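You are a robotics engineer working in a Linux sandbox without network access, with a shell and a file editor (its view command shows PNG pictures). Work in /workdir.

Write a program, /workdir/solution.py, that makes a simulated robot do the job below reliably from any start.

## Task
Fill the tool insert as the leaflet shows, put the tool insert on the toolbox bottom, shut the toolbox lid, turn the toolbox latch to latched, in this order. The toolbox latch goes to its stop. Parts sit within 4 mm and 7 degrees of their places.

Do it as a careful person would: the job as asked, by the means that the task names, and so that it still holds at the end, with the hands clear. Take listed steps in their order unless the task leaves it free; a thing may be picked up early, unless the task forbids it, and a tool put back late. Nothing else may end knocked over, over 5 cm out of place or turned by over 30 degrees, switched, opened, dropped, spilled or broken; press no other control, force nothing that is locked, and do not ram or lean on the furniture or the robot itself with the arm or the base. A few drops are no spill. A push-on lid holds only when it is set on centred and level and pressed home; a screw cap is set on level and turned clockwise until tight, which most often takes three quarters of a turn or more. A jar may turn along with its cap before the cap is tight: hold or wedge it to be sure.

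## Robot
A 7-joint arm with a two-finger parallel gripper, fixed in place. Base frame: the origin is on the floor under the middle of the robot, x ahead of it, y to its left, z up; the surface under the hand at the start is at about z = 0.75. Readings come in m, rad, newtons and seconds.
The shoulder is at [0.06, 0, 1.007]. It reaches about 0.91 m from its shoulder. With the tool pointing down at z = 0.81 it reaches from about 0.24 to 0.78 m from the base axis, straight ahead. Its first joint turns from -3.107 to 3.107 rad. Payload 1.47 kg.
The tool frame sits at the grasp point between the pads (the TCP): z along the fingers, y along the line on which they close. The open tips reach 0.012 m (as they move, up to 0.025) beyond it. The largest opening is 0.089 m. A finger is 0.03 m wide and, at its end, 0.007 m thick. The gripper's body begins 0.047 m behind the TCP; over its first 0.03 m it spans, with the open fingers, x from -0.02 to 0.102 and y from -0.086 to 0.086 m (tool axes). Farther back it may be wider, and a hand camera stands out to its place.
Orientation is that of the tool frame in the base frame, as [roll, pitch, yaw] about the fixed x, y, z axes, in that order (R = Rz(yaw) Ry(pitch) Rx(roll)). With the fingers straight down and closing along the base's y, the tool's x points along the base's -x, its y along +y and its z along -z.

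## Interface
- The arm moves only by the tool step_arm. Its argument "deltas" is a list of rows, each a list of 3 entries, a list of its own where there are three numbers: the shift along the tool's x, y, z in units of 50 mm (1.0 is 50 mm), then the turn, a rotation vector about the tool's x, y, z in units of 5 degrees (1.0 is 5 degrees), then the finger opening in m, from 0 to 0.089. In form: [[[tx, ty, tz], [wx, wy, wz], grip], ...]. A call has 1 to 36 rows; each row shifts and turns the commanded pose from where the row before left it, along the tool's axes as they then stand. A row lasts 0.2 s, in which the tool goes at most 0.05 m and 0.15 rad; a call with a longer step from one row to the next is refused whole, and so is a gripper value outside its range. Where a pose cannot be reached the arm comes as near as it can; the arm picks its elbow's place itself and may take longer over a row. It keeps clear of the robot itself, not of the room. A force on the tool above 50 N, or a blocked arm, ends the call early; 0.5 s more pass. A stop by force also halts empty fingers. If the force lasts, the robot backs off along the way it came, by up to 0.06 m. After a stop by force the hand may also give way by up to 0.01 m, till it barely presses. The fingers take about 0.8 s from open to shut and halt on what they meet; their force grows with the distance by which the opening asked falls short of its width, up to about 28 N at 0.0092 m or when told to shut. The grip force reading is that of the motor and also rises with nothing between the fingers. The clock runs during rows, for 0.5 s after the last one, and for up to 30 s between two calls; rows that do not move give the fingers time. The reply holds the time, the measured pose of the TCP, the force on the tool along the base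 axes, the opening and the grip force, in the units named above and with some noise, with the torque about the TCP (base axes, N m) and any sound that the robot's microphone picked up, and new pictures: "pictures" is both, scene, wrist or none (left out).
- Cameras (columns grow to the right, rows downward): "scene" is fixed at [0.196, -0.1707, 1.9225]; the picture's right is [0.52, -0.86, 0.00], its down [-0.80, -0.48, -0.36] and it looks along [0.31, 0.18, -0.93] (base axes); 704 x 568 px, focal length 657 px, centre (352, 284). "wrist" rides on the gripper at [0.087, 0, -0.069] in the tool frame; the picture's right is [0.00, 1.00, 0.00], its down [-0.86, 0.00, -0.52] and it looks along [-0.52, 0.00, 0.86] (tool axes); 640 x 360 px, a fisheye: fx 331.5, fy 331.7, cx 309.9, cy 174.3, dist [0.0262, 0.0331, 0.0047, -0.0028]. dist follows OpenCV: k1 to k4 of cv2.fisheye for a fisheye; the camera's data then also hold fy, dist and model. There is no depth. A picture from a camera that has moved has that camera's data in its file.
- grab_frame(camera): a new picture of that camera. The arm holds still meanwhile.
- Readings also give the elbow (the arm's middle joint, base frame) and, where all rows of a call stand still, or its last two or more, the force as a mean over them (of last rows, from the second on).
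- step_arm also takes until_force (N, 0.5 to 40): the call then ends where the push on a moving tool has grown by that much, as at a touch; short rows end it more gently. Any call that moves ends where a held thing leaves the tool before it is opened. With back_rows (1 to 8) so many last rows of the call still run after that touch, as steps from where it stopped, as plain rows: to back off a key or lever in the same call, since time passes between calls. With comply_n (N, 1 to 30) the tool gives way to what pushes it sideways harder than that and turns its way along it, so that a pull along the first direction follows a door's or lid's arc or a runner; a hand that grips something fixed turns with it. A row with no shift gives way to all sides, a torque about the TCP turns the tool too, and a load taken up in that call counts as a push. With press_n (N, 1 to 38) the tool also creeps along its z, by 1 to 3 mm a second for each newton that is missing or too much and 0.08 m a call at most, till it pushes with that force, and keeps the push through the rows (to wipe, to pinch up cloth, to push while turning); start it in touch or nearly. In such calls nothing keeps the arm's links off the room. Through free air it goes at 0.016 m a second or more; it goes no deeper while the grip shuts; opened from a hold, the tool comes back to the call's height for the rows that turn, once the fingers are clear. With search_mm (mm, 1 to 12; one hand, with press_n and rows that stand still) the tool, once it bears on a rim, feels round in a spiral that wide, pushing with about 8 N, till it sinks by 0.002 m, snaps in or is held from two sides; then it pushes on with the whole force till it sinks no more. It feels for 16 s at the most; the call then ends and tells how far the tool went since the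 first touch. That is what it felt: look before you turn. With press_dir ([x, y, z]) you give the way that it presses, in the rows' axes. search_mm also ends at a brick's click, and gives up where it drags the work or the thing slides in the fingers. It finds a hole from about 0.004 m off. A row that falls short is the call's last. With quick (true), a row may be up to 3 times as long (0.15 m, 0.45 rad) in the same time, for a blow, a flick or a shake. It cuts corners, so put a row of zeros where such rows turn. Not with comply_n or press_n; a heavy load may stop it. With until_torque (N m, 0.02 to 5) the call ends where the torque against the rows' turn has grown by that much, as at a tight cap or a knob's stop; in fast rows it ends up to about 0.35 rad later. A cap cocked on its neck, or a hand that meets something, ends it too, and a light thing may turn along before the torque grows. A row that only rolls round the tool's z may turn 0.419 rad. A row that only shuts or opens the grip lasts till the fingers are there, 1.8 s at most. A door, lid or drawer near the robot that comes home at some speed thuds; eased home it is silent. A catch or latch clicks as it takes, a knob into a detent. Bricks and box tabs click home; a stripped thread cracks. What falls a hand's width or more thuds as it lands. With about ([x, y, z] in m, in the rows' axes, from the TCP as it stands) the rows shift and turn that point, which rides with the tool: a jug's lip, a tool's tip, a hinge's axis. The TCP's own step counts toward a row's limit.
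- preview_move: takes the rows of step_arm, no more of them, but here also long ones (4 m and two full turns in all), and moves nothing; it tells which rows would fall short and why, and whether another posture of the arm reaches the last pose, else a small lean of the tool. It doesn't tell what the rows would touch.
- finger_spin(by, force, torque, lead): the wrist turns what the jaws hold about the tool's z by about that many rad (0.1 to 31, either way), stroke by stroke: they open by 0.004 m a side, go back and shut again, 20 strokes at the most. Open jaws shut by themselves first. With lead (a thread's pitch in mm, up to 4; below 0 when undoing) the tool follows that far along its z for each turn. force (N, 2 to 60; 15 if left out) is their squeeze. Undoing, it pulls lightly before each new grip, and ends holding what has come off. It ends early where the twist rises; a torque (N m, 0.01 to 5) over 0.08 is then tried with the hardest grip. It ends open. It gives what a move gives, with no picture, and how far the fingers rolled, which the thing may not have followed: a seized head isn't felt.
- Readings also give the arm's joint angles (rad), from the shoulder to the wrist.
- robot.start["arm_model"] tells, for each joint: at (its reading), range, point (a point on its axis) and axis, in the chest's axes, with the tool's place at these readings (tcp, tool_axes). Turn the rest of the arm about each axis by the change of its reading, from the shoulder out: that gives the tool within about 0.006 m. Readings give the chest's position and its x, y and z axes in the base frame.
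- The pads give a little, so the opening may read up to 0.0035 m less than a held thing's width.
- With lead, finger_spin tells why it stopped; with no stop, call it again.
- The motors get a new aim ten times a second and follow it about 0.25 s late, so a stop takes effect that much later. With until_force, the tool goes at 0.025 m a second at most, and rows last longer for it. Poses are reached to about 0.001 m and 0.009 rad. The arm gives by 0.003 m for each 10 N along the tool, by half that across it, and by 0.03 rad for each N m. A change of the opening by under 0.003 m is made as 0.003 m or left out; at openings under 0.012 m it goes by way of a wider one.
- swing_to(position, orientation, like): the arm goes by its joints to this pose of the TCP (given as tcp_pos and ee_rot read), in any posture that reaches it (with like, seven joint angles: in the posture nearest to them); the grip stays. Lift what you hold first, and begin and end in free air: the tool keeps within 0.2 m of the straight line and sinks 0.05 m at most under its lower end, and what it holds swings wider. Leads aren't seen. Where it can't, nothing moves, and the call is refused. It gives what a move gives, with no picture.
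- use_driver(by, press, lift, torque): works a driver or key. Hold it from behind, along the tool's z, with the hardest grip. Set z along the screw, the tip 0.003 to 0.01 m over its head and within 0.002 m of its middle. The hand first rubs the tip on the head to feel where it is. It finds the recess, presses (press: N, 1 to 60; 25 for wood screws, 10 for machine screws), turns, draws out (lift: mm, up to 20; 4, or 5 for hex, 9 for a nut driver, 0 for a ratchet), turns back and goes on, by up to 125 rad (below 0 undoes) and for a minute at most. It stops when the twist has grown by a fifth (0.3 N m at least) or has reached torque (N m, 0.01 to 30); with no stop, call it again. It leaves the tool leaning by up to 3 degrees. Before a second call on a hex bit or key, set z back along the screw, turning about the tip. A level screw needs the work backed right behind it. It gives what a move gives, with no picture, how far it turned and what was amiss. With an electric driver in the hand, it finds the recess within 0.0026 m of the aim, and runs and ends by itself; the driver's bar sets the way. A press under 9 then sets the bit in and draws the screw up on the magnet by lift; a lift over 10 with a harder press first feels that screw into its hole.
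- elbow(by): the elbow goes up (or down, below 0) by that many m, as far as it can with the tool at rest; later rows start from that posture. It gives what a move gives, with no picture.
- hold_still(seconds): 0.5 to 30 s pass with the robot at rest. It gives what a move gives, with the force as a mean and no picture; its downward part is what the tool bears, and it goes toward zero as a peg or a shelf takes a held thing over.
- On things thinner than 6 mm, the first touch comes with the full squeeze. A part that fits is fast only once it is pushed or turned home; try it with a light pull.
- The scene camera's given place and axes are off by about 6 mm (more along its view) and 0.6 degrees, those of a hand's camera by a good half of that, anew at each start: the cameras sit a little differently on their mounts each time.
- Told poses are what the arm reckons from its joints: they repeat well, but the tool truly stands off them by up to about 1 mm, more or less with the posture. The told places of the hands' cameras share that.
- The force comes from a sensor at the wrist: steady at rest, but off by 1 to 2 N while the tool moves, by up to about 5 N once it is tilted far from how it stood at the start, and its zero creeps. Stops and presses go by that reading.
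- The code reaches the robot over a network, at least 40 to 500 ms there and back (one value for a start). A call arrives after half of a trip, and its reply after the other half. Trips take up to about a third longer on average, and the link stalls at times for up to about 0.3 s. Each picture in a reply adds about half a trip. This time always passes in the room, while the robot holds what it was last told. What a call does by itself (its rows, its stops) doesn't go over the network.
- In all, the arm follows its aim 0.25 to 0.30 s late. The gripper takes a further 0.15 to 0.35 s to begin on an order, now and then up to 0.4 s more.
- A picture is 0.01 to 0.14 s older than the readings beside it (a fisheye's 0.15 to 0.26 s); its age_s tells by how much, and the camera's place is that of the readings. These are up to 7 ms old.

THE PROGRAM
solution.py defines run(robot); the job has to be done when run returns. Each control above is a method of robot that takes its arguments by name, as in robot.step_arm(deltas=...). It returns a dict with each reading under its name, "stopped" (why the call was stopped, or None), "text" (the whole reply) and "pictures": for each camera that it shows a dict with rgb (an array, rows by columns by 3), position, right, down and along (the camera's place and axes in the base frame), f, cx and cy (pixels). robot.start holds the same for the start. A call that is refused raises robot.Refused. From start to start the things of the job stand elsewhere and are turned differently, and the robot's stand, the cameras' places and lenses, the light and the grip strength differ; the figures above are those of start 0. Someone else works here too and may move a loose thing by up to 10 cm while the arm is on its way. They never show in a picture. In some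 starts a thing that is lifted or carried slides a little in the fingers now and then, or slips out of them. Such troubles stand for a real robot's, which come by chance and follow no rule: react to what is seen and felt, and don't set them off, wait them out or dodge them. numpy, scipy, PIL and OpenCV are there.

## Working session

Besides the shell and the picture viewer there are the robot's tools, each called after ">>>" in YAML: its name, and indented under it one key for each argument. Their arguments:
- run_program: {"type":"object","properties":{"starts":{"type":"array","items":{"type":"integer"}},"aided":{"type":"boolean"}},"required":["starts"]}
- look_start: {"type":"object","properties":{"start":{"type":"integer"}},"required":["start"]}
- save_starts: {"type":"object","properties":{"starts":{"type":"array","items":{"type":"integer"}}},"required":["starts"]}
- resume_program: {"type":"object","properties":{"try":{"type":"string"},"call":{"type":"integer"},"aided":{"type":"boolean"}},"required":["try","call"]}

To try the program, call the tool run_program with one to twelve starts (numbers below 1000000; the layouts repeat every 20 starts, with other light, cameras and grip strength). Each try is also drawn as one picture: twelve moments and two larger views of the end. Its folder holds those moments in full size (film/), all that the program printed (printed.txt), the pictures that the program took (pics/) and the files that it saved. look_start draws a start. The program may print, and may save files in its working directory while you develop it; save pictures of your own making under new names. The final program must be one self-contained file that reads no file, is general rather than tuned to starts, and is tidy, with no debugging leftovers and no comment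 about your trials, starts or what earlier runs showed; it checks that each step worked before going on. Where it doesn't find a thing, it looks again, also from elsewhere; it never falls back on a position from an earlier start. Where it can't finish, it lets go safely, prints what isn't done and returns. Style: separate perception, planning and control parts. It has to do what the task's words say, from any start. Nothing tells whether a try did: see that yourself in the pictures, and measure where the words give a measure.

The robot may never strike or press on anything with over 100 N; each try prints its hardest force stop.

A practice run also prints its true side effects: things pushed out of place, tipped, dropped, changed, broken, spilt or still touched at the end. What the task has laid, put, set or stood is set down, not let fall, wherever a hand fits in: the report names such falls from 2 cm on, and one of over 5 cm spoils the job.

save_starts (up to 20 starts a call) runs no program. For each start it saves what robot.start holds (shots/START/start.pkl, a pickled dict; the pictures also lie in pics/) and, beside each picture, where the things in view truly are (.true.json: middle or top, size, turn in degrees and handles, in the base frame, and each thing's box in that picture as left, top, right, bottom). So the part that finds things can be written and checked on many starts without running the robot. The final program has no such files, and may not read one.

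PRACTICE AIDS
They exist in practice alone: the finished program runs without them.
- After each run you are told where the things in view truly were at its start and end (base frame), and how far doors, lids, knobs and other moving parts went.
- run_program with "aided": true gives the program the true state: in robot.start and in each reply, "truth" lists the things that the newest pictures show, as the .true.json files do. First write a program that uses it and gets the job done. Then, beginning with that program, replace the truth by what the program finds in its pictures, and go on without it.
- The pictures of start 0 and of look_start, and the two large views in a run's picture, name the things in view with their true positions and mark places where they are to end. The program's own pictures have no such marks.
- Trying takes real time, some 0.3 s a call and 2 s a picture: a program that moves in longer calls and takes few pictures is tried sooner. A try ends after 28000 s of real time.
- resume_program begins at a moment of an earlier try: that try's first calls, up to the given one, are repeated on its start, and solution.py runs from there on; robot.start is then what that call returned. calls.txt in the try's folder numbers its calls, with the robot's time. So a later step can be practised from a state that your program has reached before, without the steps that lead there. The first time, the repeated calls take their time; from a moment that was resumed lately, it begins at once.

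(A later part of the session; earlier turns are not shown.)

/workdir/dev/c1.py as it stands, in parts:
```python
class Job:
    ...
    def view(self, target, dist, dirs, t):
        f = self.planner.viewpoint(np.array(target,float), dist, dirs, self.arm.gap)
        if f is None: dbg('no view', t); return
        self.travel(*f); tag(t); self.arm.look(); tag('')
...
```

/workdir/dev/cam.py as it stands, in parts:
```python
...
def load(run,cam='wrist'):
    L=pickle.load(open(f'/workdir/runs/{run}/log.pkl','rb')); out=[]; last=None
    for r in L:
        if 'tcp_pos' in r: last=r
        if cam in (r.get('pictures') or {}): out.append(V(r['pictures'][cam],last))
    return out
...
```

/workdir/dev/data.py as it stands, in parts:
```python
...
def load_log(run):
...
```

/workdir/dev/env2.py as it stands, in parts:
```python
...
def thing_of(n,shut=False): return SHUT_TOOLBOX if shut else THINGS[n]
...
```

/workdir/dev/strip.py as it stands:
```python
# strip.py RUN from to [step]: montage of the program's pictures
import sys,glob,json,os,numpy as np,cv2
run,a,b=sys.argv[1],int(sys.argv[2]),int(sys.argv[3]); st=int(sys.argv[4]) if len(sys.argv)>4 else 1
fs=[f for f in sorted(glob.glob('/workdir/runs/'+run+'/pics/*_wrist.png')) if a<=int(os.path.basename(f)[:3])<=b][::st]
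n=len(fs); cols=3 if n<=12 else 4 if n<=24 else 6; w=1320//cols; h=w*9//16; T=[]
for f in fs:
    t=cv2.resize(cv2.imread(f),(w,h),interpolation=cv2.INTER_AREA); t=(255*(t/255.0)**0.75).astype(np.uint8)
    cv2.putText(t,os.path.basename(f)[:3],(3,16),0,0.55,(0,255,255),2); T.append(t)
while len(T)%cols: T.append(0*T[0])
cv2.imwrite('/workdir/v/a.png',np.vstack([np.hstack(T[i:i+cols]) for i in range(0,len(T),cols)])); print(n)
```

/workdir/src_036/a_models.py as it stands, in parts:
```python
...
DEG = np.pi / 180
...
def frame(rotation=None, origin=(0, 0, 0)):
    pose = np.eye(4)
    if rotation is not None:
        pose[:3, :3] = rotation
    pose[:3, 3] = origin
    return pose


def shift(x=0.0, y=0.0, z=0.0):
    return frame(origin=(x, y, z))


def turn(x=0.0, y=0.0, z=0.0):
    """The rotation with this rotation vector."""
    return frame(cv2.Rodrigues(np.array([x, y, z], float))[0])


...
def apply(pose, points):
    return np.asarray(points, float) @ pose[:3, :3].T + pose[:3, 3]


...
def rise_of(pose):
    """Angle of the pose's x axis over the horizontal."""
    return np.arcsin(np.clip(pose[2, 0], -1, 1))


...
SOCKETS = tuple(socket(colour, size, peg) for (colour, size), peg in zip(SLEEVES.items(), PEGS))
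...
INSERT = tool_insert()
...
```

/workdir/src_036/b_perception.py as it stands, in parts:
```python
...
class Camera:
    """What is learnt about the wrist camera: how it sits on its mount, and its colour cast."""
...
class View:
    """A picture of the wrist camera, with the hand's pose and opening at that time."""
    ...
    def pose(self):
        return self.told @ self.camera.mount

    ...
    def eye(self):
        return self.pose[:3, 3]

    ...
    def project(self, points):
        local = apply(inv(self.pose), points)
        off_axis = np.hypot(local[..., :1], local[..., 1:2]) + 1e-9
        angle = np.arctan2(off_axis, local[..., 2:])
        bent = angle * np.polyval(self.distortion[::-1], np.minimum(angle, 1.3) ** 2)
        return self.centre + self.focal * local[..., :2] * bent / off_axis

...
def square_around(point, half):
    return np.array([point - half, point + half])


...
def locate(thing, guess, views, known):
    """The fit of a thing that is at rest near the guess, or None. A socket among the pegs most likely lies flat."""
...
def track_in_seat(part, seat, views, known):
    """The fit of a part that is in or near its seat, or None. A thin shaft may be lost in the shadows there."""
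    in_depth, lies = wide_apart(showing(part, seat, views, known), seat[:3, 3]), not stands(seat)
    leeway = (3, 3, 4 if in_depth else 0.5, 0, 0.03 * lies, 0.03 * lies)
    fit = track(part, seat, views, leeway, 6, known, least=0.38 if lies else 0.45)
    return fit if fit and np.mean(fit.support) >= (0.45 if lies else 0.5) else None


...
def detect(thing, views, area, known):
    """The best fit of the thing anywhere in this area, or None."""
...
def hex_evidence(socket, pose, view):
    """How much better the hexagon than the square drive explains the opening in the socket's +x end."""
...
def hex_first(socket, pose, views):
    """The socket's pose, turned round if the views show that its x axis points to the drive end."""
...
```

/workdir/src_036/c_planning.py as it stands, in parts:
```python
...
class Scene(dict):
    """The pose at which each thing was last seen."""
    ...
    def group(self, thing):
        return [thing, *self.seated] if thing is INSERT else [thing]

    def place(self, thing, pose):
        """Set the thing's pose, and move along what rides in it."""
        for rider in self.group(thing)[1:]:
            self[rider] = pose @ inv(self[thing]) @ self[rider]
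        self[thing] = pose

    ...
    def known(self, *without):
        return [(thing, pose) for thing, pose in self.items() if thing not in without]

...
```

```bash
cd /workdir; sed -n 196,212p src/b_perception.py; sed -n 259,300p src/b_perception.py; sed -n 366,437p src/b_perception.py; sed -n 483,525p src/b_perception.py; sed -E 's/ q \[[^]]*\]//' runs/037_start214/p.txt | sed -n '30,45p;88,101p;680,700p' | grep -v "swing" | cut -c1-170
```

```text
@dataclass
class Fit:
    pose: np.ndarray
    support: list           # for each view, the share of the visible outline that lies on edges
    strain: float           # how far the views disagree, in units of the arm's usual error
    colour: float = 0.0     # how much of the thing shows its colours
    aloft: bool = False     # whether it rests on something other than an open surface

    @property
    def score(self):
        return np.mean(self.support) + 0.3 * self.colour - 0.05 * self.strain - 0.08 * self.aloft


def is_sure(fit):
    return fit is not None and np.mean(fit.support) >= 0.72 and fit.colour >= 0.2



def colour_share(view, colour, points, known):
    """For each of the points that the view shows, the chance that it has this colour."""
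    points = points[view.shows(points, known)]
    return colour_chance(tint(view.sample(view.project(points)[None])[0]), colour) if len(points) else np.zeros(0)


def showing(thing, pose, views, known):
    return [view for view in views if len(visible_outline(thing, pose, view, known)) >= 12]


def well_shown(thing, pose, views, known):
    """Whether one of the views shows the greater part of the thing's outline."""
    return any(len(visible_outline(thing, pose, view, known))
               > 0.55 * len(outline_of(thing, apply(inv(pose), view.eye))) for view in views)


def colour_match(thing, pose, views, known):
    """How much of the thing shows its colours; nothing for a socket that looks more like another one."""
    def share(probes):
        chances = np.concatenate([colour_share(view, colour, apply(pose, points), known)
                                  for view in views for colour, points in probes])
        return chances.mean() if len(chances) else 0.0

    own = [(colour, points) for colour, weight, points in thing.probes if weight > 0 and colour != "wood"]
    if not thing.is_socket:
        return share(own)
    (colour, points), = own
    rival = max(share([(other, points)]) for other in SLEEVES if other not in (colour, "white"))
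    return share(own) * (rival < (0.1 if colour == "white" else share(own)))


def track(thing, guess, views, leeway, reach=8.0, known=(), axes=None, least=0.5):
    """The thing's fit near the guess, or None if the views don't show it there."""
    views = showing(thing, guess, views, known)
    if not views:
        return None
    fit = fit_outline(thing, guess, views, leeway, reach, known, axes)
    fit.colour = colour_match(thing, fit.pose, views, known)
    return fit if min(fit.support) >= least and fit.strain < 2.5 else None

def settle(part, fit, known):
    """Give the fit the height and tilt of the part's rest if it is near to one. Tells whether it is possible at all."""
    pose = fit.pose
    rest = part.rests[0 if stands(pose) else -1]
    rise, floors = rise_of(pose if stands(pose) else rest), grounds(pose[:3, 3], known)
    for ground in floors:
        if abs(rest[2, 3] + ground - pose[2, 3]) < 3 and abs(rise - rise_of(pose)) < 5 * DEG:
            fit.pose = axis_pose((*pose[:2, 3], rest[2, 3] + ground), heading_of(pose), rise)
            return True
    fit.aloft = True
    return pose[2, 3] > rest[2, 3] + min(floors, default=PLATE_TOP) - 3


def wide_apart(views, point):
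    """Whether the views look at the point from sides different enough to tell its height."""
    ways = unit([view.eye - point for view in views]).reshape(-1, 3)
    return (ways @ ways.T).min(initial=1.0) < np.cos(35 * DEG)


def best_aligned(thing, poses, shifts, views, known):
    """Of the poses, moved by any of the shifts, the one whose outline runs most along the views' edges."""
    scores = np.zeros((len(poses), len(shifts)))
    for (score, pose), view in itertools.product(zip(scores, poses), views):
        outline = visible_outline(thing, pose, view, known)
        if len(outline):
            along = unit(view.project(outline[:, 0] + 0.1 * outline[:, 1]) - view.project(outline[:, 0]))
            pixels = np.clip(view.project(outline[:, 0] + shifts[:, None]), 2, view.size - 3)
            across, lengthwise = (norm(view.sample(pixels + way) - view.sample(pixels - way), axis=2)
                                  for way in (along[:, ::-1] * (1, -1), along))
            score += np.tanh((across - lengthwise) / (0.15 * view.sample(pixels).mean(axis=2) + 0.01)).mean(axis=1)
    pose, offset = np.unravel_index(scores.argmax(), scores.shape)
    return shift(*shifts[offset]) @ poses[pose]


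def align_socket(socket, guess, views, known, spread):
    """The guess, shifted and, if it lies, turned by up to `spread` degrees, onto the views' edges."""
    sides, span = [0] if stands(guess) else range(-spread, spread + 1, 15), np.arange(-10, 10.1, 1.0)
    turned = [axis_pose(guess[:3, 3], heading_of(guess) + side * DEG, rise_of(guess)) for side in sides]
    return best_aligned(socket, turned, lattice(span, span, [0]), views, known)


def fit_near(thing, guess, views, known, in_depth):
    """The fit of a thing up to a centimetre from the guess, or None. Only `in_depth` may its height differ."""
    lies, reach = not stands(guess), 10
    if thing.is_socket:
        guess, reach = align_socket(thing, guess, views, known, 30), 6
    fit = track(thing, guess, views, (8, 8, 6 * in_depth, 0, 0.1 * in_depth * lies, 0.3 * lies), reach, known)
    return fit if fit and (not in_depth or settle(thing, fit, known)) else None


def locate(thing, guess, views, known):
    """The fit of a thing that is at rest near the guess, or None. A socket among the pegs most likely lies flat."""
    views = showing(thing, guess, views, known)
    fit = fit_near(thing, guess, views, known, isinstance(thing, Part) and wide_apart(views, guess[:3, 3]))
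    if thing.is_socket and not stands(guess) and beyond(INSERT, guess[:3, 3], known) < 0:
        on_plate = shift(*guess[:2, 3], PLATE_TOP) @ turn(z=heading_of(guess)) @ thing.rests[-1]
        flat = fit_near(thing, on_plate, views, known, in_depth=False)
        if flat and (fit is None or flat.score > fit.score - 0.13):
            return flat
    return fit


def locate_on_cradles(screwdriver, guess, views, known):
    """The fit of a screwdriver that has come down anyhow on the insert under the guess, or None."""
    if beyond(INSERT, guess[:3, 3], known) > 30:
        return None
    middle, heading = (*guess[:2, 3], TABLE + PLATE_TOP + 15), heading_of(guess)
    poses = [axis_pose(middle, heading + side * DEG, rise * DEG) for side in range(-16, 17, 4) for rise in (-7, 0, 7)]
    shifts = apply(turn(z=heading), lattice(range(-20, 21, 4), range(-16, 17, 2), range(-9, 10, 3)))
    fit = fit_near(screwdriver, best_aligned(screwdriver, poses, shifts, views, known), views, known, in_depth=True)
    return fit if is_sure(fit) else None

def track_in_seat(part, seat, views, known):
    """The fit of a part that is in or near its seat, or None. A thin shaft may be lost in the shadows there."""
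    in_depth, lies = wide_apart(showing(part, seat, views, known), seat[:3, 3]), not stands(seat)
    leeway = (3, 3, 4 if in_depth else 0.5, 0, 0.03 * lies, 0.03 * lies)
    fit = track(part, seat, views, leeway, 6, known, least=0.38 if lies else 0.45)
    return fit if fit and np.mean(fit.support) >= (0.45 if lies else 0.5) else None


def guesses_for(part, views, area, known):
    """The poses that the colours suggest most for each way and place to rest.

    On the insert, whose own colours are like the parts', they count only if the views can tell the height,
    and they don't tell which way a socket lies.
    """
    on_insert = PLATE_TOP + 12 * (not part.is_socket)

    def may_rest(pose, ground):
        if ground == on_insert:
            return (beyond(INSERT, pose[:3, 3], known) < 30
                    and wide_apart(showing(part, pose, views, known), pose[:3, 3]))
        return ground in grounds(pose[:3, 3], known)

    for rest, ground in itertools.product(part.rests, (0.0, BOARD_TOP, on_insert)):
        found = search(part, shift(z=ground) @ rest, views, area, 2.0 if part.is_socket else 2.5, known, 8)
        for pose in [pose for score, pose in found if score > 0.15 and may_rest(pose, ground)][:3]:
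            if part.is_socket and ground == on_insert:
                pose = align_socket(part, pose, views, known, 90)
            yield from (pose, end_for_end(part, pose))


def detect(thing, views, area, known):
    """The best fit of the thing anywhere in this area, or None."""
    if isinstance(thing, Part):
        guesses = guesses_for(thing, views, area, known)
    else:
        guesses = [pose for score, pose in search(thing, thing.rests[0], views, area, 5.0, known) if score > 0.15]
    fits = filter(None, [locate(thing, pose, views, known) for pose in guesses])
    fits = [fit for fit in fits if np.mean(fit.support) > 0.62 and fit.colour > 0.2]
    if isinstance(thing, Part):
        fits = [fit for fit in fits if well_shown(thing, fit.pose, views, known)]
    return max(fits, key=lambda fit: fit.score, default=None)


  fit fit_nea open toolb ok [92 85] c0.95 s0.8 [-0.8  3.4 -0.   0.  -0.   1.6]
  detect big cross- [86 96] c0.97 s0.6 [ 531.9 -142.7  760.3] -73/-2 2.5s
  detect slim flat  [62] c0.36 s0.0 [ 941.5 -199.6  755.4] -2/0 1.5s
  detect slim cross [89 97 85 99] c0.86 s0.5 [ 542.4 -350.   755.3] 12/-2 2.9s
  detect mains test [90 93 89 84] c0.63 s0.5 [ 656.2 -138.6  756.5] -55/-2 3.1s
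   #24 step_ 3  t 79.4 [730.5, 104.2, 862.3] F [-0.03, -0.56, -0.18] g 88.8 0.0 PIC  
   #26 step_ 3  t 85.4 [747.2, 84.8, 858.7] F [0.16, -0.29, -0.36] g 88.8 0.0 PIC  
  fit fit_nea board FAIL [51 47] c0.79 s0.7 [ 3.   7.4 -0.   0.   0.   1.4]
  detect board [91 67] c0.82 s0.5 [723.7 104.9 750. ] -2/0 0.8s
  detect green sock [89 81] c0.59 s0.5 [749.6  57.3 771.5] 51/89 7.8s
  detect yellow soc [81 80] c0.57 s0.7 [697.5 152.7 771.5] -22/90 8.8s
  detect red socket [76 80] c0.59 s0.0 [728.5 116.6 771.5] -60/90 12.2s
   #50 step_ 12  t 182.4 [546.3, 163.7, 855.4] F [-0.1, 0.1, -0.1] g 32.0 0.0   
   #51 step_ 3  t 184.0 [546.3, 163.5, 855.2] F [-0.15, 0.04, -0.1] g 32.0 0.3 PIC  
  fit keep_up tool inser ok [92] c0.86 s0.0 [ 0.3  1.6  0.  -0.  -0.  -0.6]
  fit track_i big cross- ok [87] c0.97 s0.0 [-0.3  0.  -0.   0.   0.3  0.3]
== seat slim flat screwdriver @51 
== find slim flat screwdriver @51 
   #55 step_ 3  t 195.8 [840.6, -252.6, 901.8] F [0.01, -0.05, 0.22] g 32.0 0.1 PIC  
   #59 step_ 3  t 205.2 [845.2, -139.1, 901.3] F [0.27, 0.15, 0.32] g 32.0 0.2 PIC  
== put  @380 tool insert
   #381 step_ 32 {'until_force': 10} t 1197.8 [624.7, 338.5, 979.0] F [0.1, -0.5, -3.2] g 12.0 28.1   
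   #382 step_ 3  t 1199.4 [624.7, 338.6, 979.1] F [0.1, -0.48, -3.12] g 12.0 28.2 PIC  
  fit track_i tool inser ok [81] c0.69 s0.0 [ 0.2  0.8 -0.3 -0.4  0.2  0. ]
  fit fit_amo tool inser ok [78] c0.69 s0.0 [ 0.1 -0.5 -0.7  0.5  0.3 -0. ]
  fit keep_up open toolb FAIL
   #383 step_ 13 {'until_force': 5} t 1204.8 [625.2, 338.7, 928.2] F [0.1, -0.4, -3.0] g 12.0 27.7   
   #384 step_ 3  t 1206.4 [625.2, 338.9, 928.6] F [0.13, -0.39, -2.98] g 12.0 28.1 PIC  
  fit track_i tool inser ok [78] c0.70 s0.0 [ 0.2  0.1  0.1 -0.   0.1  0.1]
  fit fit_amo tool inser ok [80] c0.70 s0.0 [ 0.2  0.1  0.1 -0.   0.2  0.1]
  fit keep_up open toolb ok [90] c0.59 s0.0 [ 1.2 -0.6 -0.   0.  -0.  -0.7]
   #385 step_ 36 {'until_force': 5} t 1216.4 [628.5, 338.5, 879.2] F [0.4, -0.2, -3.0] g 12.0 27.7   
   #386 step_ 24 {'until_force': 5} t 1222.2 [630.2, 337.9, 842.4] F [0.2, -0.7, -2.8] g 12.0 27.9   
   #387 step_ 27 {'until_force': 3.5} t 1228.7 [630.2, 338.1, 826.5] F [-0.1, -0.3, -2.1] g 12.0 27.9   
   #388 step_ 4  t 1231.2 [630.2, 338.1, 826.3] F [0.09, -0.32, -0.48] g 16.3 0.1   
   #389 step_ 28  t 1237.8 [626.7, 338.8, 980.1] F [0.4, -0.5, 0.0] g 16.3 0.1   
   #391 step_ 3  t 1241.2 [604.1, 393.5, 913.8] F [0.27, -0.04, 0.37] g 16.3 0.0 PIC  
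  fit fit_nea tool inser ok [87] c0.65 s0.0 [-0.6  0.7  0.   0.  -0.  -0.1]
  fit track_i big cross- ok [77] c0.93 s0.0 [-1.2 -0.   0.1  0.   1.2  1.2]
  fit track_i slim flat  ok [85] c0.64 s0.0 [ 1.4 -0.2 -0.  -0.  -0.3 -0.2]
```

```bash
cd /workdir; for f in runs/0[23]*/p.txt; do awk -v f=$f '/== put .*tool insert/{on=1;s=""} on&&/keep_up open toolb/{s=s" "$5$6} on&&/fit_nea tool inser/{print substr(f,6,13),s; on=0}' $f; done | awk '{printf "%s | ", $0} END{print ""}' | cut -c1-4500; sed -n 5,19p src/b_perception.py; sed -n 46,110p src/b_perception.py; cat dev/env2.py | head -40
```

```text
029_start178/  ok[76] ok[89] | 030_start181/  ok[79] ok[87] | 030_start182/  ok[81] ok[98] | 030_start183/  ok[76] ok[84] | 030_start185/  ok[72] ok[80] | 030_start187/  ok[83] ok[83] | 030_start190/  ok[84] ok[94] | 031_start180/  ok[85] ok[92] | 031_start184/  ok[79] ok[93] | 031_start191/  ok[63] ok[82] | 031_start192/  ok[79] ok[74] | 031_start194/  FAIL ok[95] | 031_start195/  ok[78] ok[91] | 031_start199/  ok[82] ok[86] | 033_start202/  ok[86] ok[88] | 033_start207/  ok[86] ok[94] | 034_start202/  ok[87] ok[93] | 037_start214/  FAIL ok[90] | 037_start220/  ok[94] ok[94] | 037_start222/  ok[77] ok[91] | 037_start226/  ok[83] ok[89] | 
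class Camera:
    """What is learnt about the wrist camera: how it sits on its mount, and its colour cast."""

    def __init__(self):
        self.mount = np.eye(4)
        self.gains = np.ones(3, np.float32)

    def balance(self, pictures):
        """Set the colour gains so that the table, which fills most of the pictures, looks like wood."""
        pixels = np.vstack([p["rgb"][::4, ::4].reshape(-1, 3) for p in pictures]) + 1.0
        pixels = pixels[pixels.sum(axis=1) > np.median(pixels.sum(axis=1)) * 0.8]
        gains = COLOURS["wood"] / np.median(pixels / pixels[:, 1:2], axis=0)
        self.gains = (gains / gains[1]).astype(np.float32)


class View:
    """A picture of the wrist camera, with the hand's pose and opening at that time."""

    def __init__(self, picture, camera, hand, gap):
        self.camera, self.hand = camera, hand
        self.fingers = Thing("fingers", blocks(*(b + [[-1, -0.6, 0], [1, 0.6, 1]] for b in finger_boxes(gap)[:6])))
        axes = Rotation.from_matrix(np.transpose([picture["right"], picture["down"], picture["along"]]))
        self.told = frame(axes.as_matrix(), 1000 * np.array(picture["position"]))
        self.focal = np.array([picture["f"], picture.get("fy", picture["f"])])
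        self.centre = np.array([picture["cx"], picture["cy"]])
        self.distortion = np.r_[1.0, picture["dist"]]
        image = cv2.GaussianBlur(picture["rgb"].astype(np.float32), (0, 0), 0.7) * camera.gains
        self.image = image * float(COLOURS["wood"][1] / np.percentile(image[::4, ::4, 1], 65))
        self.size = np.array(image.shape[1::-1])
        self._chances = {}

    @property
    def pose(self):
        return self.told @ self.camera.mount

    @property
    def eye(self):
        return self.pose[:3, 3]

    @property
    def way(self):
        return self.pose[:3, 2]

    def project(self, points):
        local = apply(inv(self.pose), points)
        off_axis = np.hypot(local[..., :1], local[..., 1:2]) + 1e-9
        angle = np.arctan2(off_axis, local[..., 2:])
        bent = angle * np.polyval(self.distortion[::-1], np.minimum(angle, 1.3) ** 2)
        return self.centre + self.focal * local[..., :2] * bent / off_axis

    def sample(self, pixels, image=None):
        image = self.image if image is None else image
        return cv2.remap(image, pixels.astype(np.float32), None, cv2.INTER_LINEAR)

    def chance(self, colour):
        """For each pixel, the chance that it has this colour."""
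        if colour not in self._chances:
            self._chances[colour] = colour_chance(tint(self.image), colour).astype(np.float32)
        return self._chances[colour]

    def shows(self, points, known=()):
        """Which points lie in the picture, and behind neither the fingers nor the known (thing, pose)."""
        pixels = self.project(points)
        seen = ((pixels > 5) & (pixels < self.size - 6)).all(axis=-1)
        for thing, pose in [(self.fingers, self.hand), *known]:
            seen[seen] = ~hides(thing, apply(inv(pose), points[seen]), apply(inv(pose), self.eye))
        return seen

    def uncovered(self, known=()):
        """A picture that is 0 where the fingers or the known (thing, pose) stand up from the table, else 1."""
        mask = np.ones(self.image.shape[:2], np.float32)
        for thing, pose in [(self.fingers, self.hand), *known]:
            for piece in thing.pieces:
                points = apply(pose, silhouette(piece, apply(inv(pose), self.eye), 0.02)[0])
                points = points[apply(inv(self.pose), points)[:, 2] > 0]
                if len(points) > 2 and points[:, 2].max() > TABLE + BOARD_TOP + 1:
                    cv2.fillPoly(mask, [self.project(points).round().astype(np.int32)], 0.0)
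        return mask


exec(open('/workdir/dev/env.py').read())
THINGS={t.name:t for t in (*PARTS,INSERT,BOARD,LEAFLET,OPEN_TOOLBOX)}
THINGS['toolbox']=OPEN_TOOLBOX
def thing_of(n,shut=False): return SHUT_TOOLBOX if shut else THINGS[n]
def fits_of(run):
    L=load_log(run)
    for e in L:
        for f in e.get('fits',[]):
            f['e']=e; f['L']=L; f['run']=run; yield f
def unpack(f):
    cam=Camera(); cam.mount=f['mount'].copy(); cam.gains=f['gains']
    return thing_of(f['thing'],f['shut']),[view(f['L'][i],cam) for i in f['views']],[(thing_of(n,s),p) for n,s,p in f['known']]

def planner_at(f):
    L=f['L']; sc=Scene()
    for n,s,p in f['known']: sc[thing_of(n,s)]=p
    th=thing_of(f['thing'],f['shut']); sc[th]=f['pose']
    st=[e['state'] for e in L[:f['e']['i']+1] if 'state' in e][-1]
    sc.seated={THINGS[n] for n in st['seated']}-{th}; sc.free_spots=st['spots']
    return Planner(Kinematics(L[0]['r']),sc),th
```

```bash
cd /workdir; export OMP_NUM_THREADS=1 OPENBLAS_NUM_THREADS=1; cat > dev/rp.py <<'EOF'
exec(open('/workdir/dev/env2.py').read())
import json
from PIL import Image
L=load_log('037_start214'); st=[e['state'] for e in L if e.get('state',{}).get('step')=='stow_insert'][0]
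cam=Camera(); cam.mount=st['mount']; cam.gains=st['gains']
e=[e for e in L if e['r'].get('pictures',{}).get('wrist')][5]; v0=view(e,cam); rel=inv(v0.told)@v0.hand
def V(n,gap):
    f='/workdir/runs/036_start214/pics/%03d_wrist'%n; p=json.load(open(f+'.json')); p['rgb']=np.array(Image.open(f+'.png').convert('RGB'))
    v=View(p,cam,np.eye(4),gap); v.hand=v.told@rel; return v
sc=Scene()
for n,s,p in st['known']: sc[thing_of(n,s)]=p
g=SOCKETS[0]; gap=24
def show(t,f,ref):
    print(t,None if f is None else (np.round(f.support,2),'c%.2f s%.1f sc%.2f'%(f.colour,f.strain,f.score),f.aloft,apply(inv(sc[INSERT]),f.pose[:3,3])-ref[:3,3],int(rise_of(f.pose)/DEG)))
if __name__=='__main__':
  for pair in ((335,338),(340,342),(346,350),(355,359),(373,377),(384,386),(397,399),(435,438)):
    views=[V(n,gap) for n in pair]
    f=locate(INSERT,sc[INSERT],views,sc.known(INSERT)) or detect(INSERT,views,square_around(sc[INSERT][:3,3],40),sc.known(*sc.group(INSERT)))
    if f: print(pair,'insert',np.round(f.support,2),f.pose[:3,3]-sc[INSERT][:3,3]); sc.place(INSERT,f.pose)
    seat=sc[INSERT]@g.seat
    show('  seat  ',track_in_seat(g,seat,views,sc.known(g)),g.seat)
    show('  locate',locate(g,seat,views,sc.known(g)),g.seat)
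    show('  detect',detect(g,views,square_around(seat[:3,3],130),sc.known(g)),g.seat)
EOF
python dev/rp.py 2>&1 | cut -c1-200 | tail -40
```

```text
(335, 338) insert [0.75 0.89] [ 2.23 -1.97 -0.  ]
  seat   (array([0.67, 0.57]), 'c0.78 s0.2 sc0.84', False, array([ 0.4 ,  0.54, -0.37]), 89)
  locate (array([0.59, 0.59]), 'c0.78 s0.1 sc0.74', True, array([ 0.5 ,  0.54, -0.42]), 89)
  detect None
(340, 342) insert [0.92 0.9 ] [ 0.31  0.8  -0.  ]
  seat   (array([0.81, 0.69]), 'c0.62 s0.7 sc0.91', False, array([ 1.12, -0.38,  1.42]), 89)
  locate (array([0.86, 0.71]), 'c0.61 s1.0 sc0.84', True, array([ 1.85, -0.44,  2.94]), 89)
  detect (array([0.83, 0.69]), 'c0.61 s0.8 sc0.83', True, array([ 1.4, -0.4,  1.9]), 90)
(346, 350) insert [0.87 0.78] [0.15 0.1  0.  ]
  seat   (array([0.82, 0.8 ]), 'c0.69 s0.6 sc0.99', False, array([ 0.36,  0.24, -0.15]), 89)
  locate (array([0.83, 0.8 ]), 'c0.72 s0.6 sc1.00', False, array([ 0.38,  0.2 , -0.  ]), 89)
  detect None
(355, 359) insert [0.88 0.79] [ 0.09 -0.16 -0.  ]
  seat   (array([0.83, 0.79]), 'c0.71 s0.7 sc0.99', False, array([ 0.31,  0.21, -0.04]), 89)
  locate (array([0.84, 0.81]), 'c0.74 s0.7 sc1.02', False, array([ 0.31,  0.2 , -0.  ]), 89)
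  detect None
(373, 377) insert [0.84 0.74] [0.79 0.19 0.  ]
  seat   (array([0.83, 0.83]), 'c0.71 s0.7 sc1.01', False, array([-0.1 ,  0.21, -0.44]), 89)
  locate (array([0.84, 0.83]), 'c0.71 s0.7 sc0.94', True, array([-0.11,  0.21, -0.5 ]), 89)
  detect (array([0.85, 0.83]), 'c0.70 s0.7 sc0.93', True, array([-0.11,  0.23, -0.54]), 90)
(384, 386) insert [0.9 0.9] [-0.43  0.15 -0.  ]
  seat   (array([0.82, 0.49]), 'c0.55 s0.5 sc0.79', False, array([ 0.6 , -0.26,  1.92]), 89)
  locate (array([0.86, 0.51]), 'c0.55 s0.7 sc0.74', True, array([ 0.77, -0.3 ,  2.19]), 89)
  detect (array([0.85, 0.51]), 'c0.55 s0.6 sc0.73', True, array([ 0.73, -0.27,  2.16]), 90)
(397, 399) insert [0.88 0.89] [ 0.15 -0.01 -0.  ]
  seat   (array([0.83, 0.55]), 'c0.49 s0.6 sc0.81', False, array([ 0.58, -0.14,  2.06]), 89)
  locate (array([0.82, 0.54]), 'c0.51 s0.6 sc0.72', True, array([ 0.55, -0.16,  2.1 ]), 89)
  detect (array([0.83, 0.54]), 'c0.49 s0.6 sc0.72', True, array([ 0.55, -0.14,  2.06]), 90)
(435, 438) insert [0.91 0.88] [ 0.26  0.87 -0.  ]
  seat   (array([0.79, 0.69]), 'c0.66 s0.4 sc0.92', False, array([ 0.54, -0.21,  0.83]), 89)
  locate (array([0.8 , 0.71]), 'c0.70 s0.5 sc0.86', True, array([ 0.48, -0.29,  0.79]), 89)
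  detect (array([0.82, 0.73]), 'c0.64 s0.5 sc0.86', True, array([ 0.39, -0.27,  0.67]), 90)
```

```bash
cd /workdir; export OMP_NUM_THREADS=1 OPENBLAS_NUM_THREADS=1; sed -n 526,552p src/b_perception.py; cat > /tmp/r2.py <<'EOF'
__name__='x'; exec(open('/workdir/dev/rp.py').read())
for pair in ((167,169),(346,350),(355,359),(373,377)):
    views=[V(n,gap) for n in pair]
    if pair[0]>200:
        f=locate(INSERT,sc[INSERT],views,sc.known(INSERT)); sc.place(INSERT,f.pose); seat=sc[INSERT]@g.seat
    else: seat=shift(749.6,57.3,771.5)@frame((sc[INSERT]@g.seat)[:3,:3])
    f=locate(g,seat,views,sc.known(g)); print(pair,[(round(hex_evidence(g,f.pose,v),2),round(hex_evidence(g,f.pose@turn(z=np.pi),v),2)) for v in views],int(rise_of(hex_first(g,f.pose,views))/DEG))
T=[]
for n in (346,350,355,359,363,365,373,377):
    v=V(n,gap); u=v.project((sc[INSERT]@g.seat)[:3,3][None]+[0,0,8])[0]
    T.append(cv2.warpAffine(np.clip(v.image/v.image.max(),0,1)**0.7*255,np.array([[4,0,160-4*u[0]],[0,4,160-4*u[1]]]),(320,320),flags=cv2.INTER_CUBIC)[...,::-1])
cv2.imwrite('/workdir/v/a.png',np.vstack([np.hstack(T[:4]),np.hstack(T[4:])]).clip(0,255).astype(np.uint8))
EOF
python /tmp/r2.py 2>&1 | cut -c1-200 | tail
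```

```text
def hex_evidence(socket, pose, view):
    """How much better the hexagon than the square drive explains the opening in the socket's +x end."""
    span = np.arange(-9, 9.1, 0.4)
    face = lattice([0], span, span)
    face = face[norm(face, axis=1) < socket.width / 2 - 0.8]
    centres = lattice([12.7], *[np.arange(-1.5, 1.6, 0.5)] * 2)
    looks = tint(view.sample(view.project(apply(pose, centres[:, None] + face)))) * (1, 1, 0.2)
    looks -= looks.mean(axis=1, keepdims=True)
    looks /= norm(looks, axis=(1, 2), keepdims=True) + 1e-9

    def explained(sides, across):
        flats = np.roll(circle(8 * sides), 1, axis=1).reshape(sides, 8, 3)
        shapes = np.tanh((across / 2 - (flats @ face.T).max(axis=0)) / 0.7)
        return norm(unit(shapes - shapes.mean(axis=1, keepdims=True)) @ looks, axis=2).max()

    return explained(6, socket.width - 5) - explained(4, SQUARE_DRIVE)


def hex_first(socket, pose, views):
    """The socket's pose, turned round if the views show that its x axis points to the drive end."""
    ends, lead = (pose, end_for_end(socket, pose)), 0.0
    for (sign, end), view in itertools.product(zip((1, -1), ends), views):
        if unit(view.eye - end[:3, 3]) @ end[:3, 0] > 0.5 and view.shows(apply(end, [(12.5, 0, 0)]))[0]:
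            lead += sign * (hex_evidence(socket, end, view) + 0.12)
    return ends[int(lead < 0)]


(167, 169) [(np.float64(0.13), np.float64(0.11)), (np.float64(0.04), np.float64(0.18))] 89
(346, 350) [(np.float64(0.18), np.float64(0.03)), (np.float64(0.19), np.float64(0.01))] 89
(355, 359) [(np.float64(0.19), np.float64(0.03)), (np.float64(0.19), np.float64(0.09))] 89
(373, 377) [(np.float64(0.2), np.float64(0.05)), (np.float64(0.2), np.float64(0.07))] 89
```

View /workdir/v/a.png

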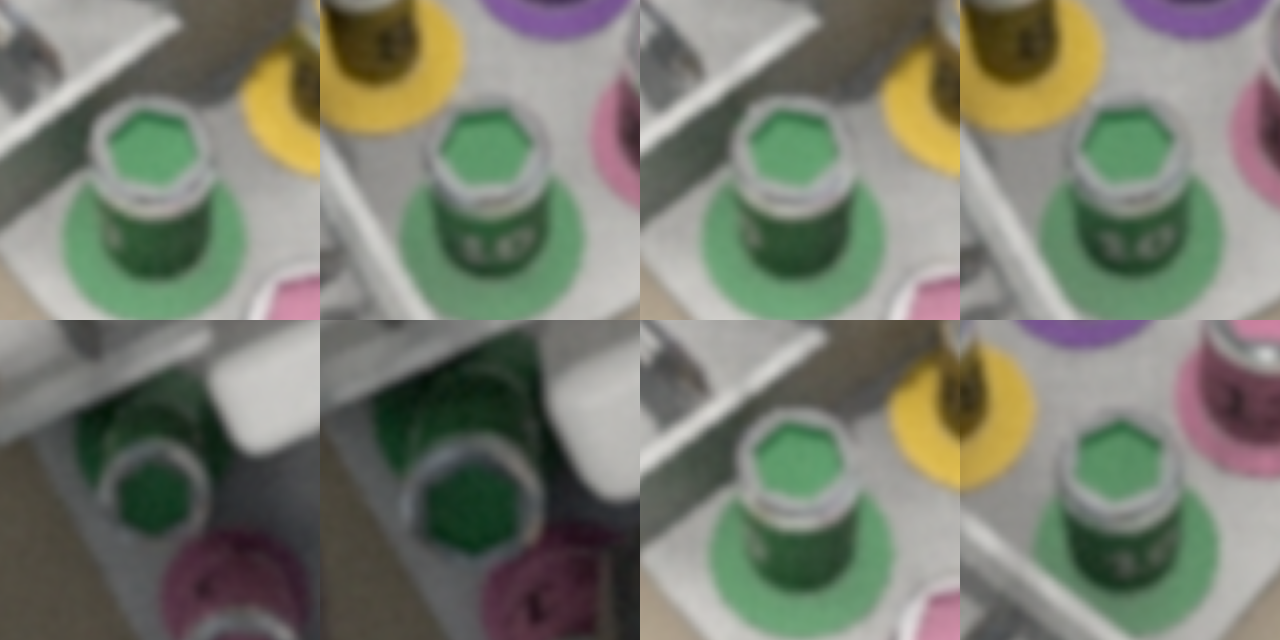

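```bash
cd /workdir; python dev/strip.py 036_start226 335 425; cp v/a.png v/b.png; python dev/strip.py 036_start226 426 510
```

```text
25
28
```

View /workdir/v/b.png

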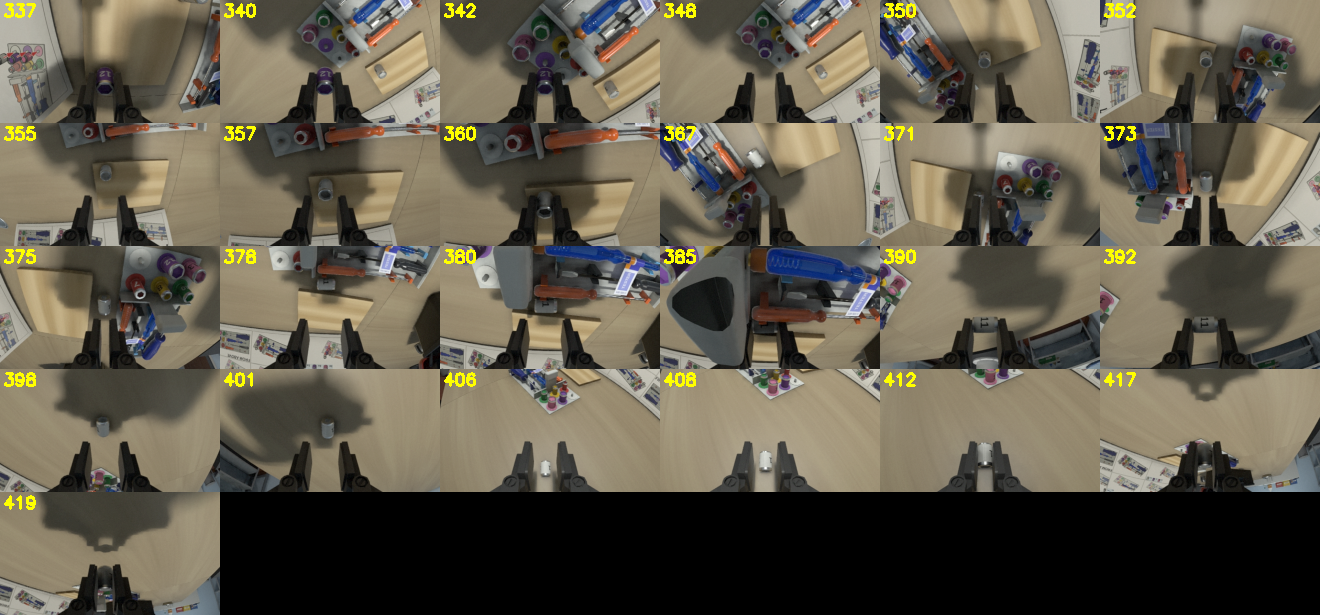

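View /workdir/v/a.png

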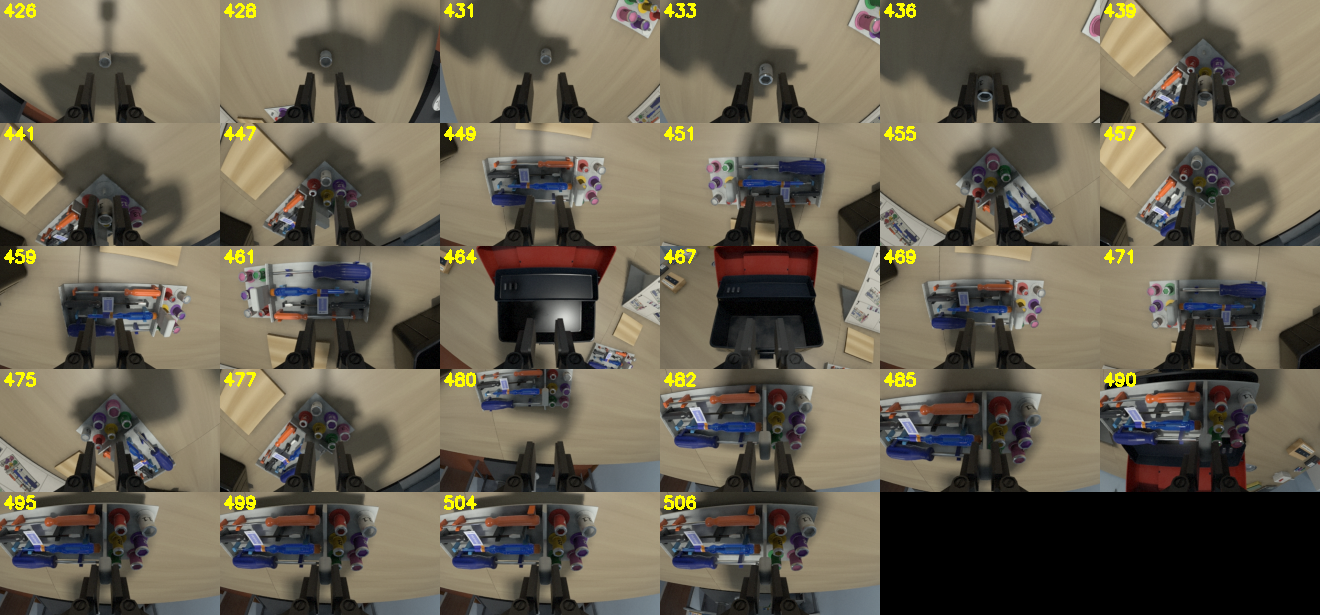

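```bash
cd /workdir; python - <<'EOF'
import json,glob,os,numpy as np,cv2
T=[]
for n in (485,490,495,499,504,506,511,513,532,537,539,547):
    f='runs/036_start226/pics/%03d_wrist'%n
    if not os.path.exists(f+'.json'): continue
    d=json.load(open(f+'.json')); print(n,d['position'],d['along'],d['right'])
print([os.path.basename(f)[:3] for f in sorted(glob.glob('runs/036_start226/pics/*wrist.png')) if int(os.path.basename(f)[:3])>505])
for n in (485,490,495,499,504,506):
    t=cv2.imread('runs/036_start226/pics/%03d_wrist.png'%n); t=(255*(t/255.0)**0.7).astype(np.uint8); cv2.putText(t,str(n),(3,20),0,0.7,(0,255,255),2); T.append(t)
cv2.imwrite('v/a.png',np.vstack([np.hstack(T[i:i+2]) for i in (0,2,4)]))
EOF
sed -n 440,480p runs/036_start226/calls.txt | tr '\n' ';'; ls runs/036_start226/film; grep -n "def handle_holds" -A12 src/c_planning.py; grep -n "PAST_THE_TRAY" -B1 -A2 src/c_planning.py | head -20; sed -n 462,482p src/b_perception.py
```

```text
485 [0.6322, -0.0336, 0.8665] [-0.6525, -0.078, -0.7537] [0.1189, -0.9929, -0.0002]
490 [0.4495, 0.3313, 1.0209] [0.5887, 0.3004, -0.7505] [-0.45, 0.893, 0.0044]
495 [0.6324, -0.0352, 0.9336] [-0.6569, -0.0639, -0.7512] [0.1059, -0.9944, -0.008]
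499 [0.6343, -0.0331, 0.9357] [-0.6585, -0.0764, -0.7487] [0.1141, -0.9935, 0.001]
504 [0.6325, -0.0332, 0.9358] [-0.6578, -0.0724, -0.7497] [0.1054, -0.9944, 0.0036]
506 [0.6478, -0.0322, 0.8915] [-0.7835, -0.0864, -0.6153] [0.1069, -0.9942, 0.0034]
537 [0.4498, 0.3315, 1.0199] [0.5923, 0.2999, -0.7479] [-0.4528, 0.8916, -0.001]
539 [0.4484, 0.3303, 0.9755] [0.6059, 0.3094, -0.7329] [-0.4531, 0.8915, 0.0019]
547 [0.5676, 0.3316, 1.019] [-0.0025, -0.0037, -1.0] [0.454, -0.8911, 0.0021]
['506', '512', '514', '516', '518', '522', '524', '527', '530', '533', '537', '539', '547', '549', '551', '555', '564', '566', '568', '570', '577', '588', '597', '606', '608']
440 1117.5 s step_arm;441 1119.0 s step_arm;442 1120.2 s step_arm;443 1124.6 s step_arm;444 1126.5 s step_arm;445 1127.7 s step_arm;446 1128.9 s step_arm;447 1133.4 s step_arm;448 1135.2 s step_arm;449 1136.5 s step_arm;450 1137.7 s step_arm;451 1141.1 s step_arm;452 1142.3 s step_arm;453 1146.0 s step_arm;454 1151.0 s step_arm;455 1152.6 s step_arm;456 1155.6 s step_arm;457 1158.1 s swing_to;458 1160.1 s step_arm;459 1162.5 s swing_to;460 1163.7 s step_arm;461 1166.4 s swing_to;462 1167.6 s step_arm;463 1171.8 s swing_to;464 1173.0 s step_arm;465 1174.9 s swing_to;466 1176.8 s swing_to;467 1177.7 s swing_to;468 1178.9 s step_arm;469 1181.5 s swing_to;470 1182.8 s step_arm;471 1185.5 s step_arm;472 1187.0 s swing_to;473 1188.2 s step_arm;474 1195.4 s step_arm;475 1196.6 s step_arm;476 1200.8 s step_arm;477 1202.8 s step_arm;478 1204.0 s step_arm;479 1210.2 s step_arm;480 1223.0 s step_arm;00_0s.png
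01_38s.png
02_116s.png
03_173s.png
04_243s.png
05_347s.png
06_480s.png
07_664s.png
08_912s.png
09_1073s.png
10_1261s.png
11_1406s.png
272:def handle_holds():
273-    """Holds on the insert's handle; a deep one leaves it room to slide."""
274-    return [(abs(pitch) / 10 + (21 - depth) / 3,
275-             hold(np.eye(4), HANDLE.mean(axis=0), hand_pose(heading, pitch * DEG), INSERT.width, depth))
276-            for heading, pitch, depth in itertools.product((np.pi / 2, -np.pi / 2), (0, -10, 10, 20), (21, 17, 12))]
277-
278-
279-def pinched(held):
280-    """The pose that a part takes once the flat pads have drawn its axis into their middle plane."""
281-    axis = unit(held[:3, 0] * (1, 0, 1))
282-    side = np.array([0.0, -np.copysign(1.0, axis[0]), 0.0])
283-    return frame(np.c_[axis, side, np.cross(axis, side)], held[:3, 3] * (1, 0, 1))
284-
196-UNDER_THE_HANDLE = np.array([(-6, 0, HOVER), (-6, 0, 25), (-6, 0, 17), (0, 0, 13), (0, 0, 0)])
197:PAST_THE_TRAY = np.array([(-3, 0, 150), (-3, 0, 100), (-3, 0, 62), (0, 0, 46), (0, 0, 0)])
198-
199-
--
299-    places = [(0.0, shift(2, 0, BOX_FLOOR + PLATE_TOP) @ turn(z=side * np.pi / 2)) for side in (1, -1)]
300:    return Errand(INSERT, handle_holds(), places, OPEN_TOOLBOX, PAST_THE_TRAY)
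301-
302-
def track_in_hand(thing, pose, view, pads, known, resting):
    """The fit of a held thing, or None. A long one may sit askew between the pads; others slide and tip when lifted."""
    pads = pads @ turn(y=np.arctan2(-pads[2, 0], -pads[2, 2]))
    leeway = (0.7, 0.4, 0.3, 0.01, 0.01, 0.02) if resting else (0.3, 0.4, 0.6, 0.01, 0.02, 0.02)

    def fit_among(turns, slides):
        poses = [pads @ turn(*angles * DEG) @ inv(pads) @ pose for angles in turns]
        guess = best_aligned(thing, poses, np.outer(slides, pads[:3, 2]), [view], known)
        return track(thing, guess, [view], leeway, 4, known, pads)

    fit, rival, lead = track(thing, pose, [view], leeway, 6, known, pads), None, 0.0
    in_sight = len(visible_outline(thing, pose, view, known)) > 0.6 * len(visible_outline(thing, pose, view, ()))
    if thing in SCREWDRIVERS:
        rival = fit_among(lattice([0], [0], np.arange(-3, 3.1, 0.5)), [0])
    elif thing is INSERT and not resting:
        rival = fit_among(lattice((-3, -1.5, 0, 1.5, 3), np.arange(-12, 13, 2), [0]), np.arange(0, 28, 0.7))
    elif in_sight and not resting:
        rival, lead = fit_among(lattice([0], np.arange(-30, 31, 3), [0]), np.arange(0, 15, 0.5)), 0.12
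    return rival if rival and rival.support[0] > (fit.support[0] if fit else 0.45) + lead else fit
```

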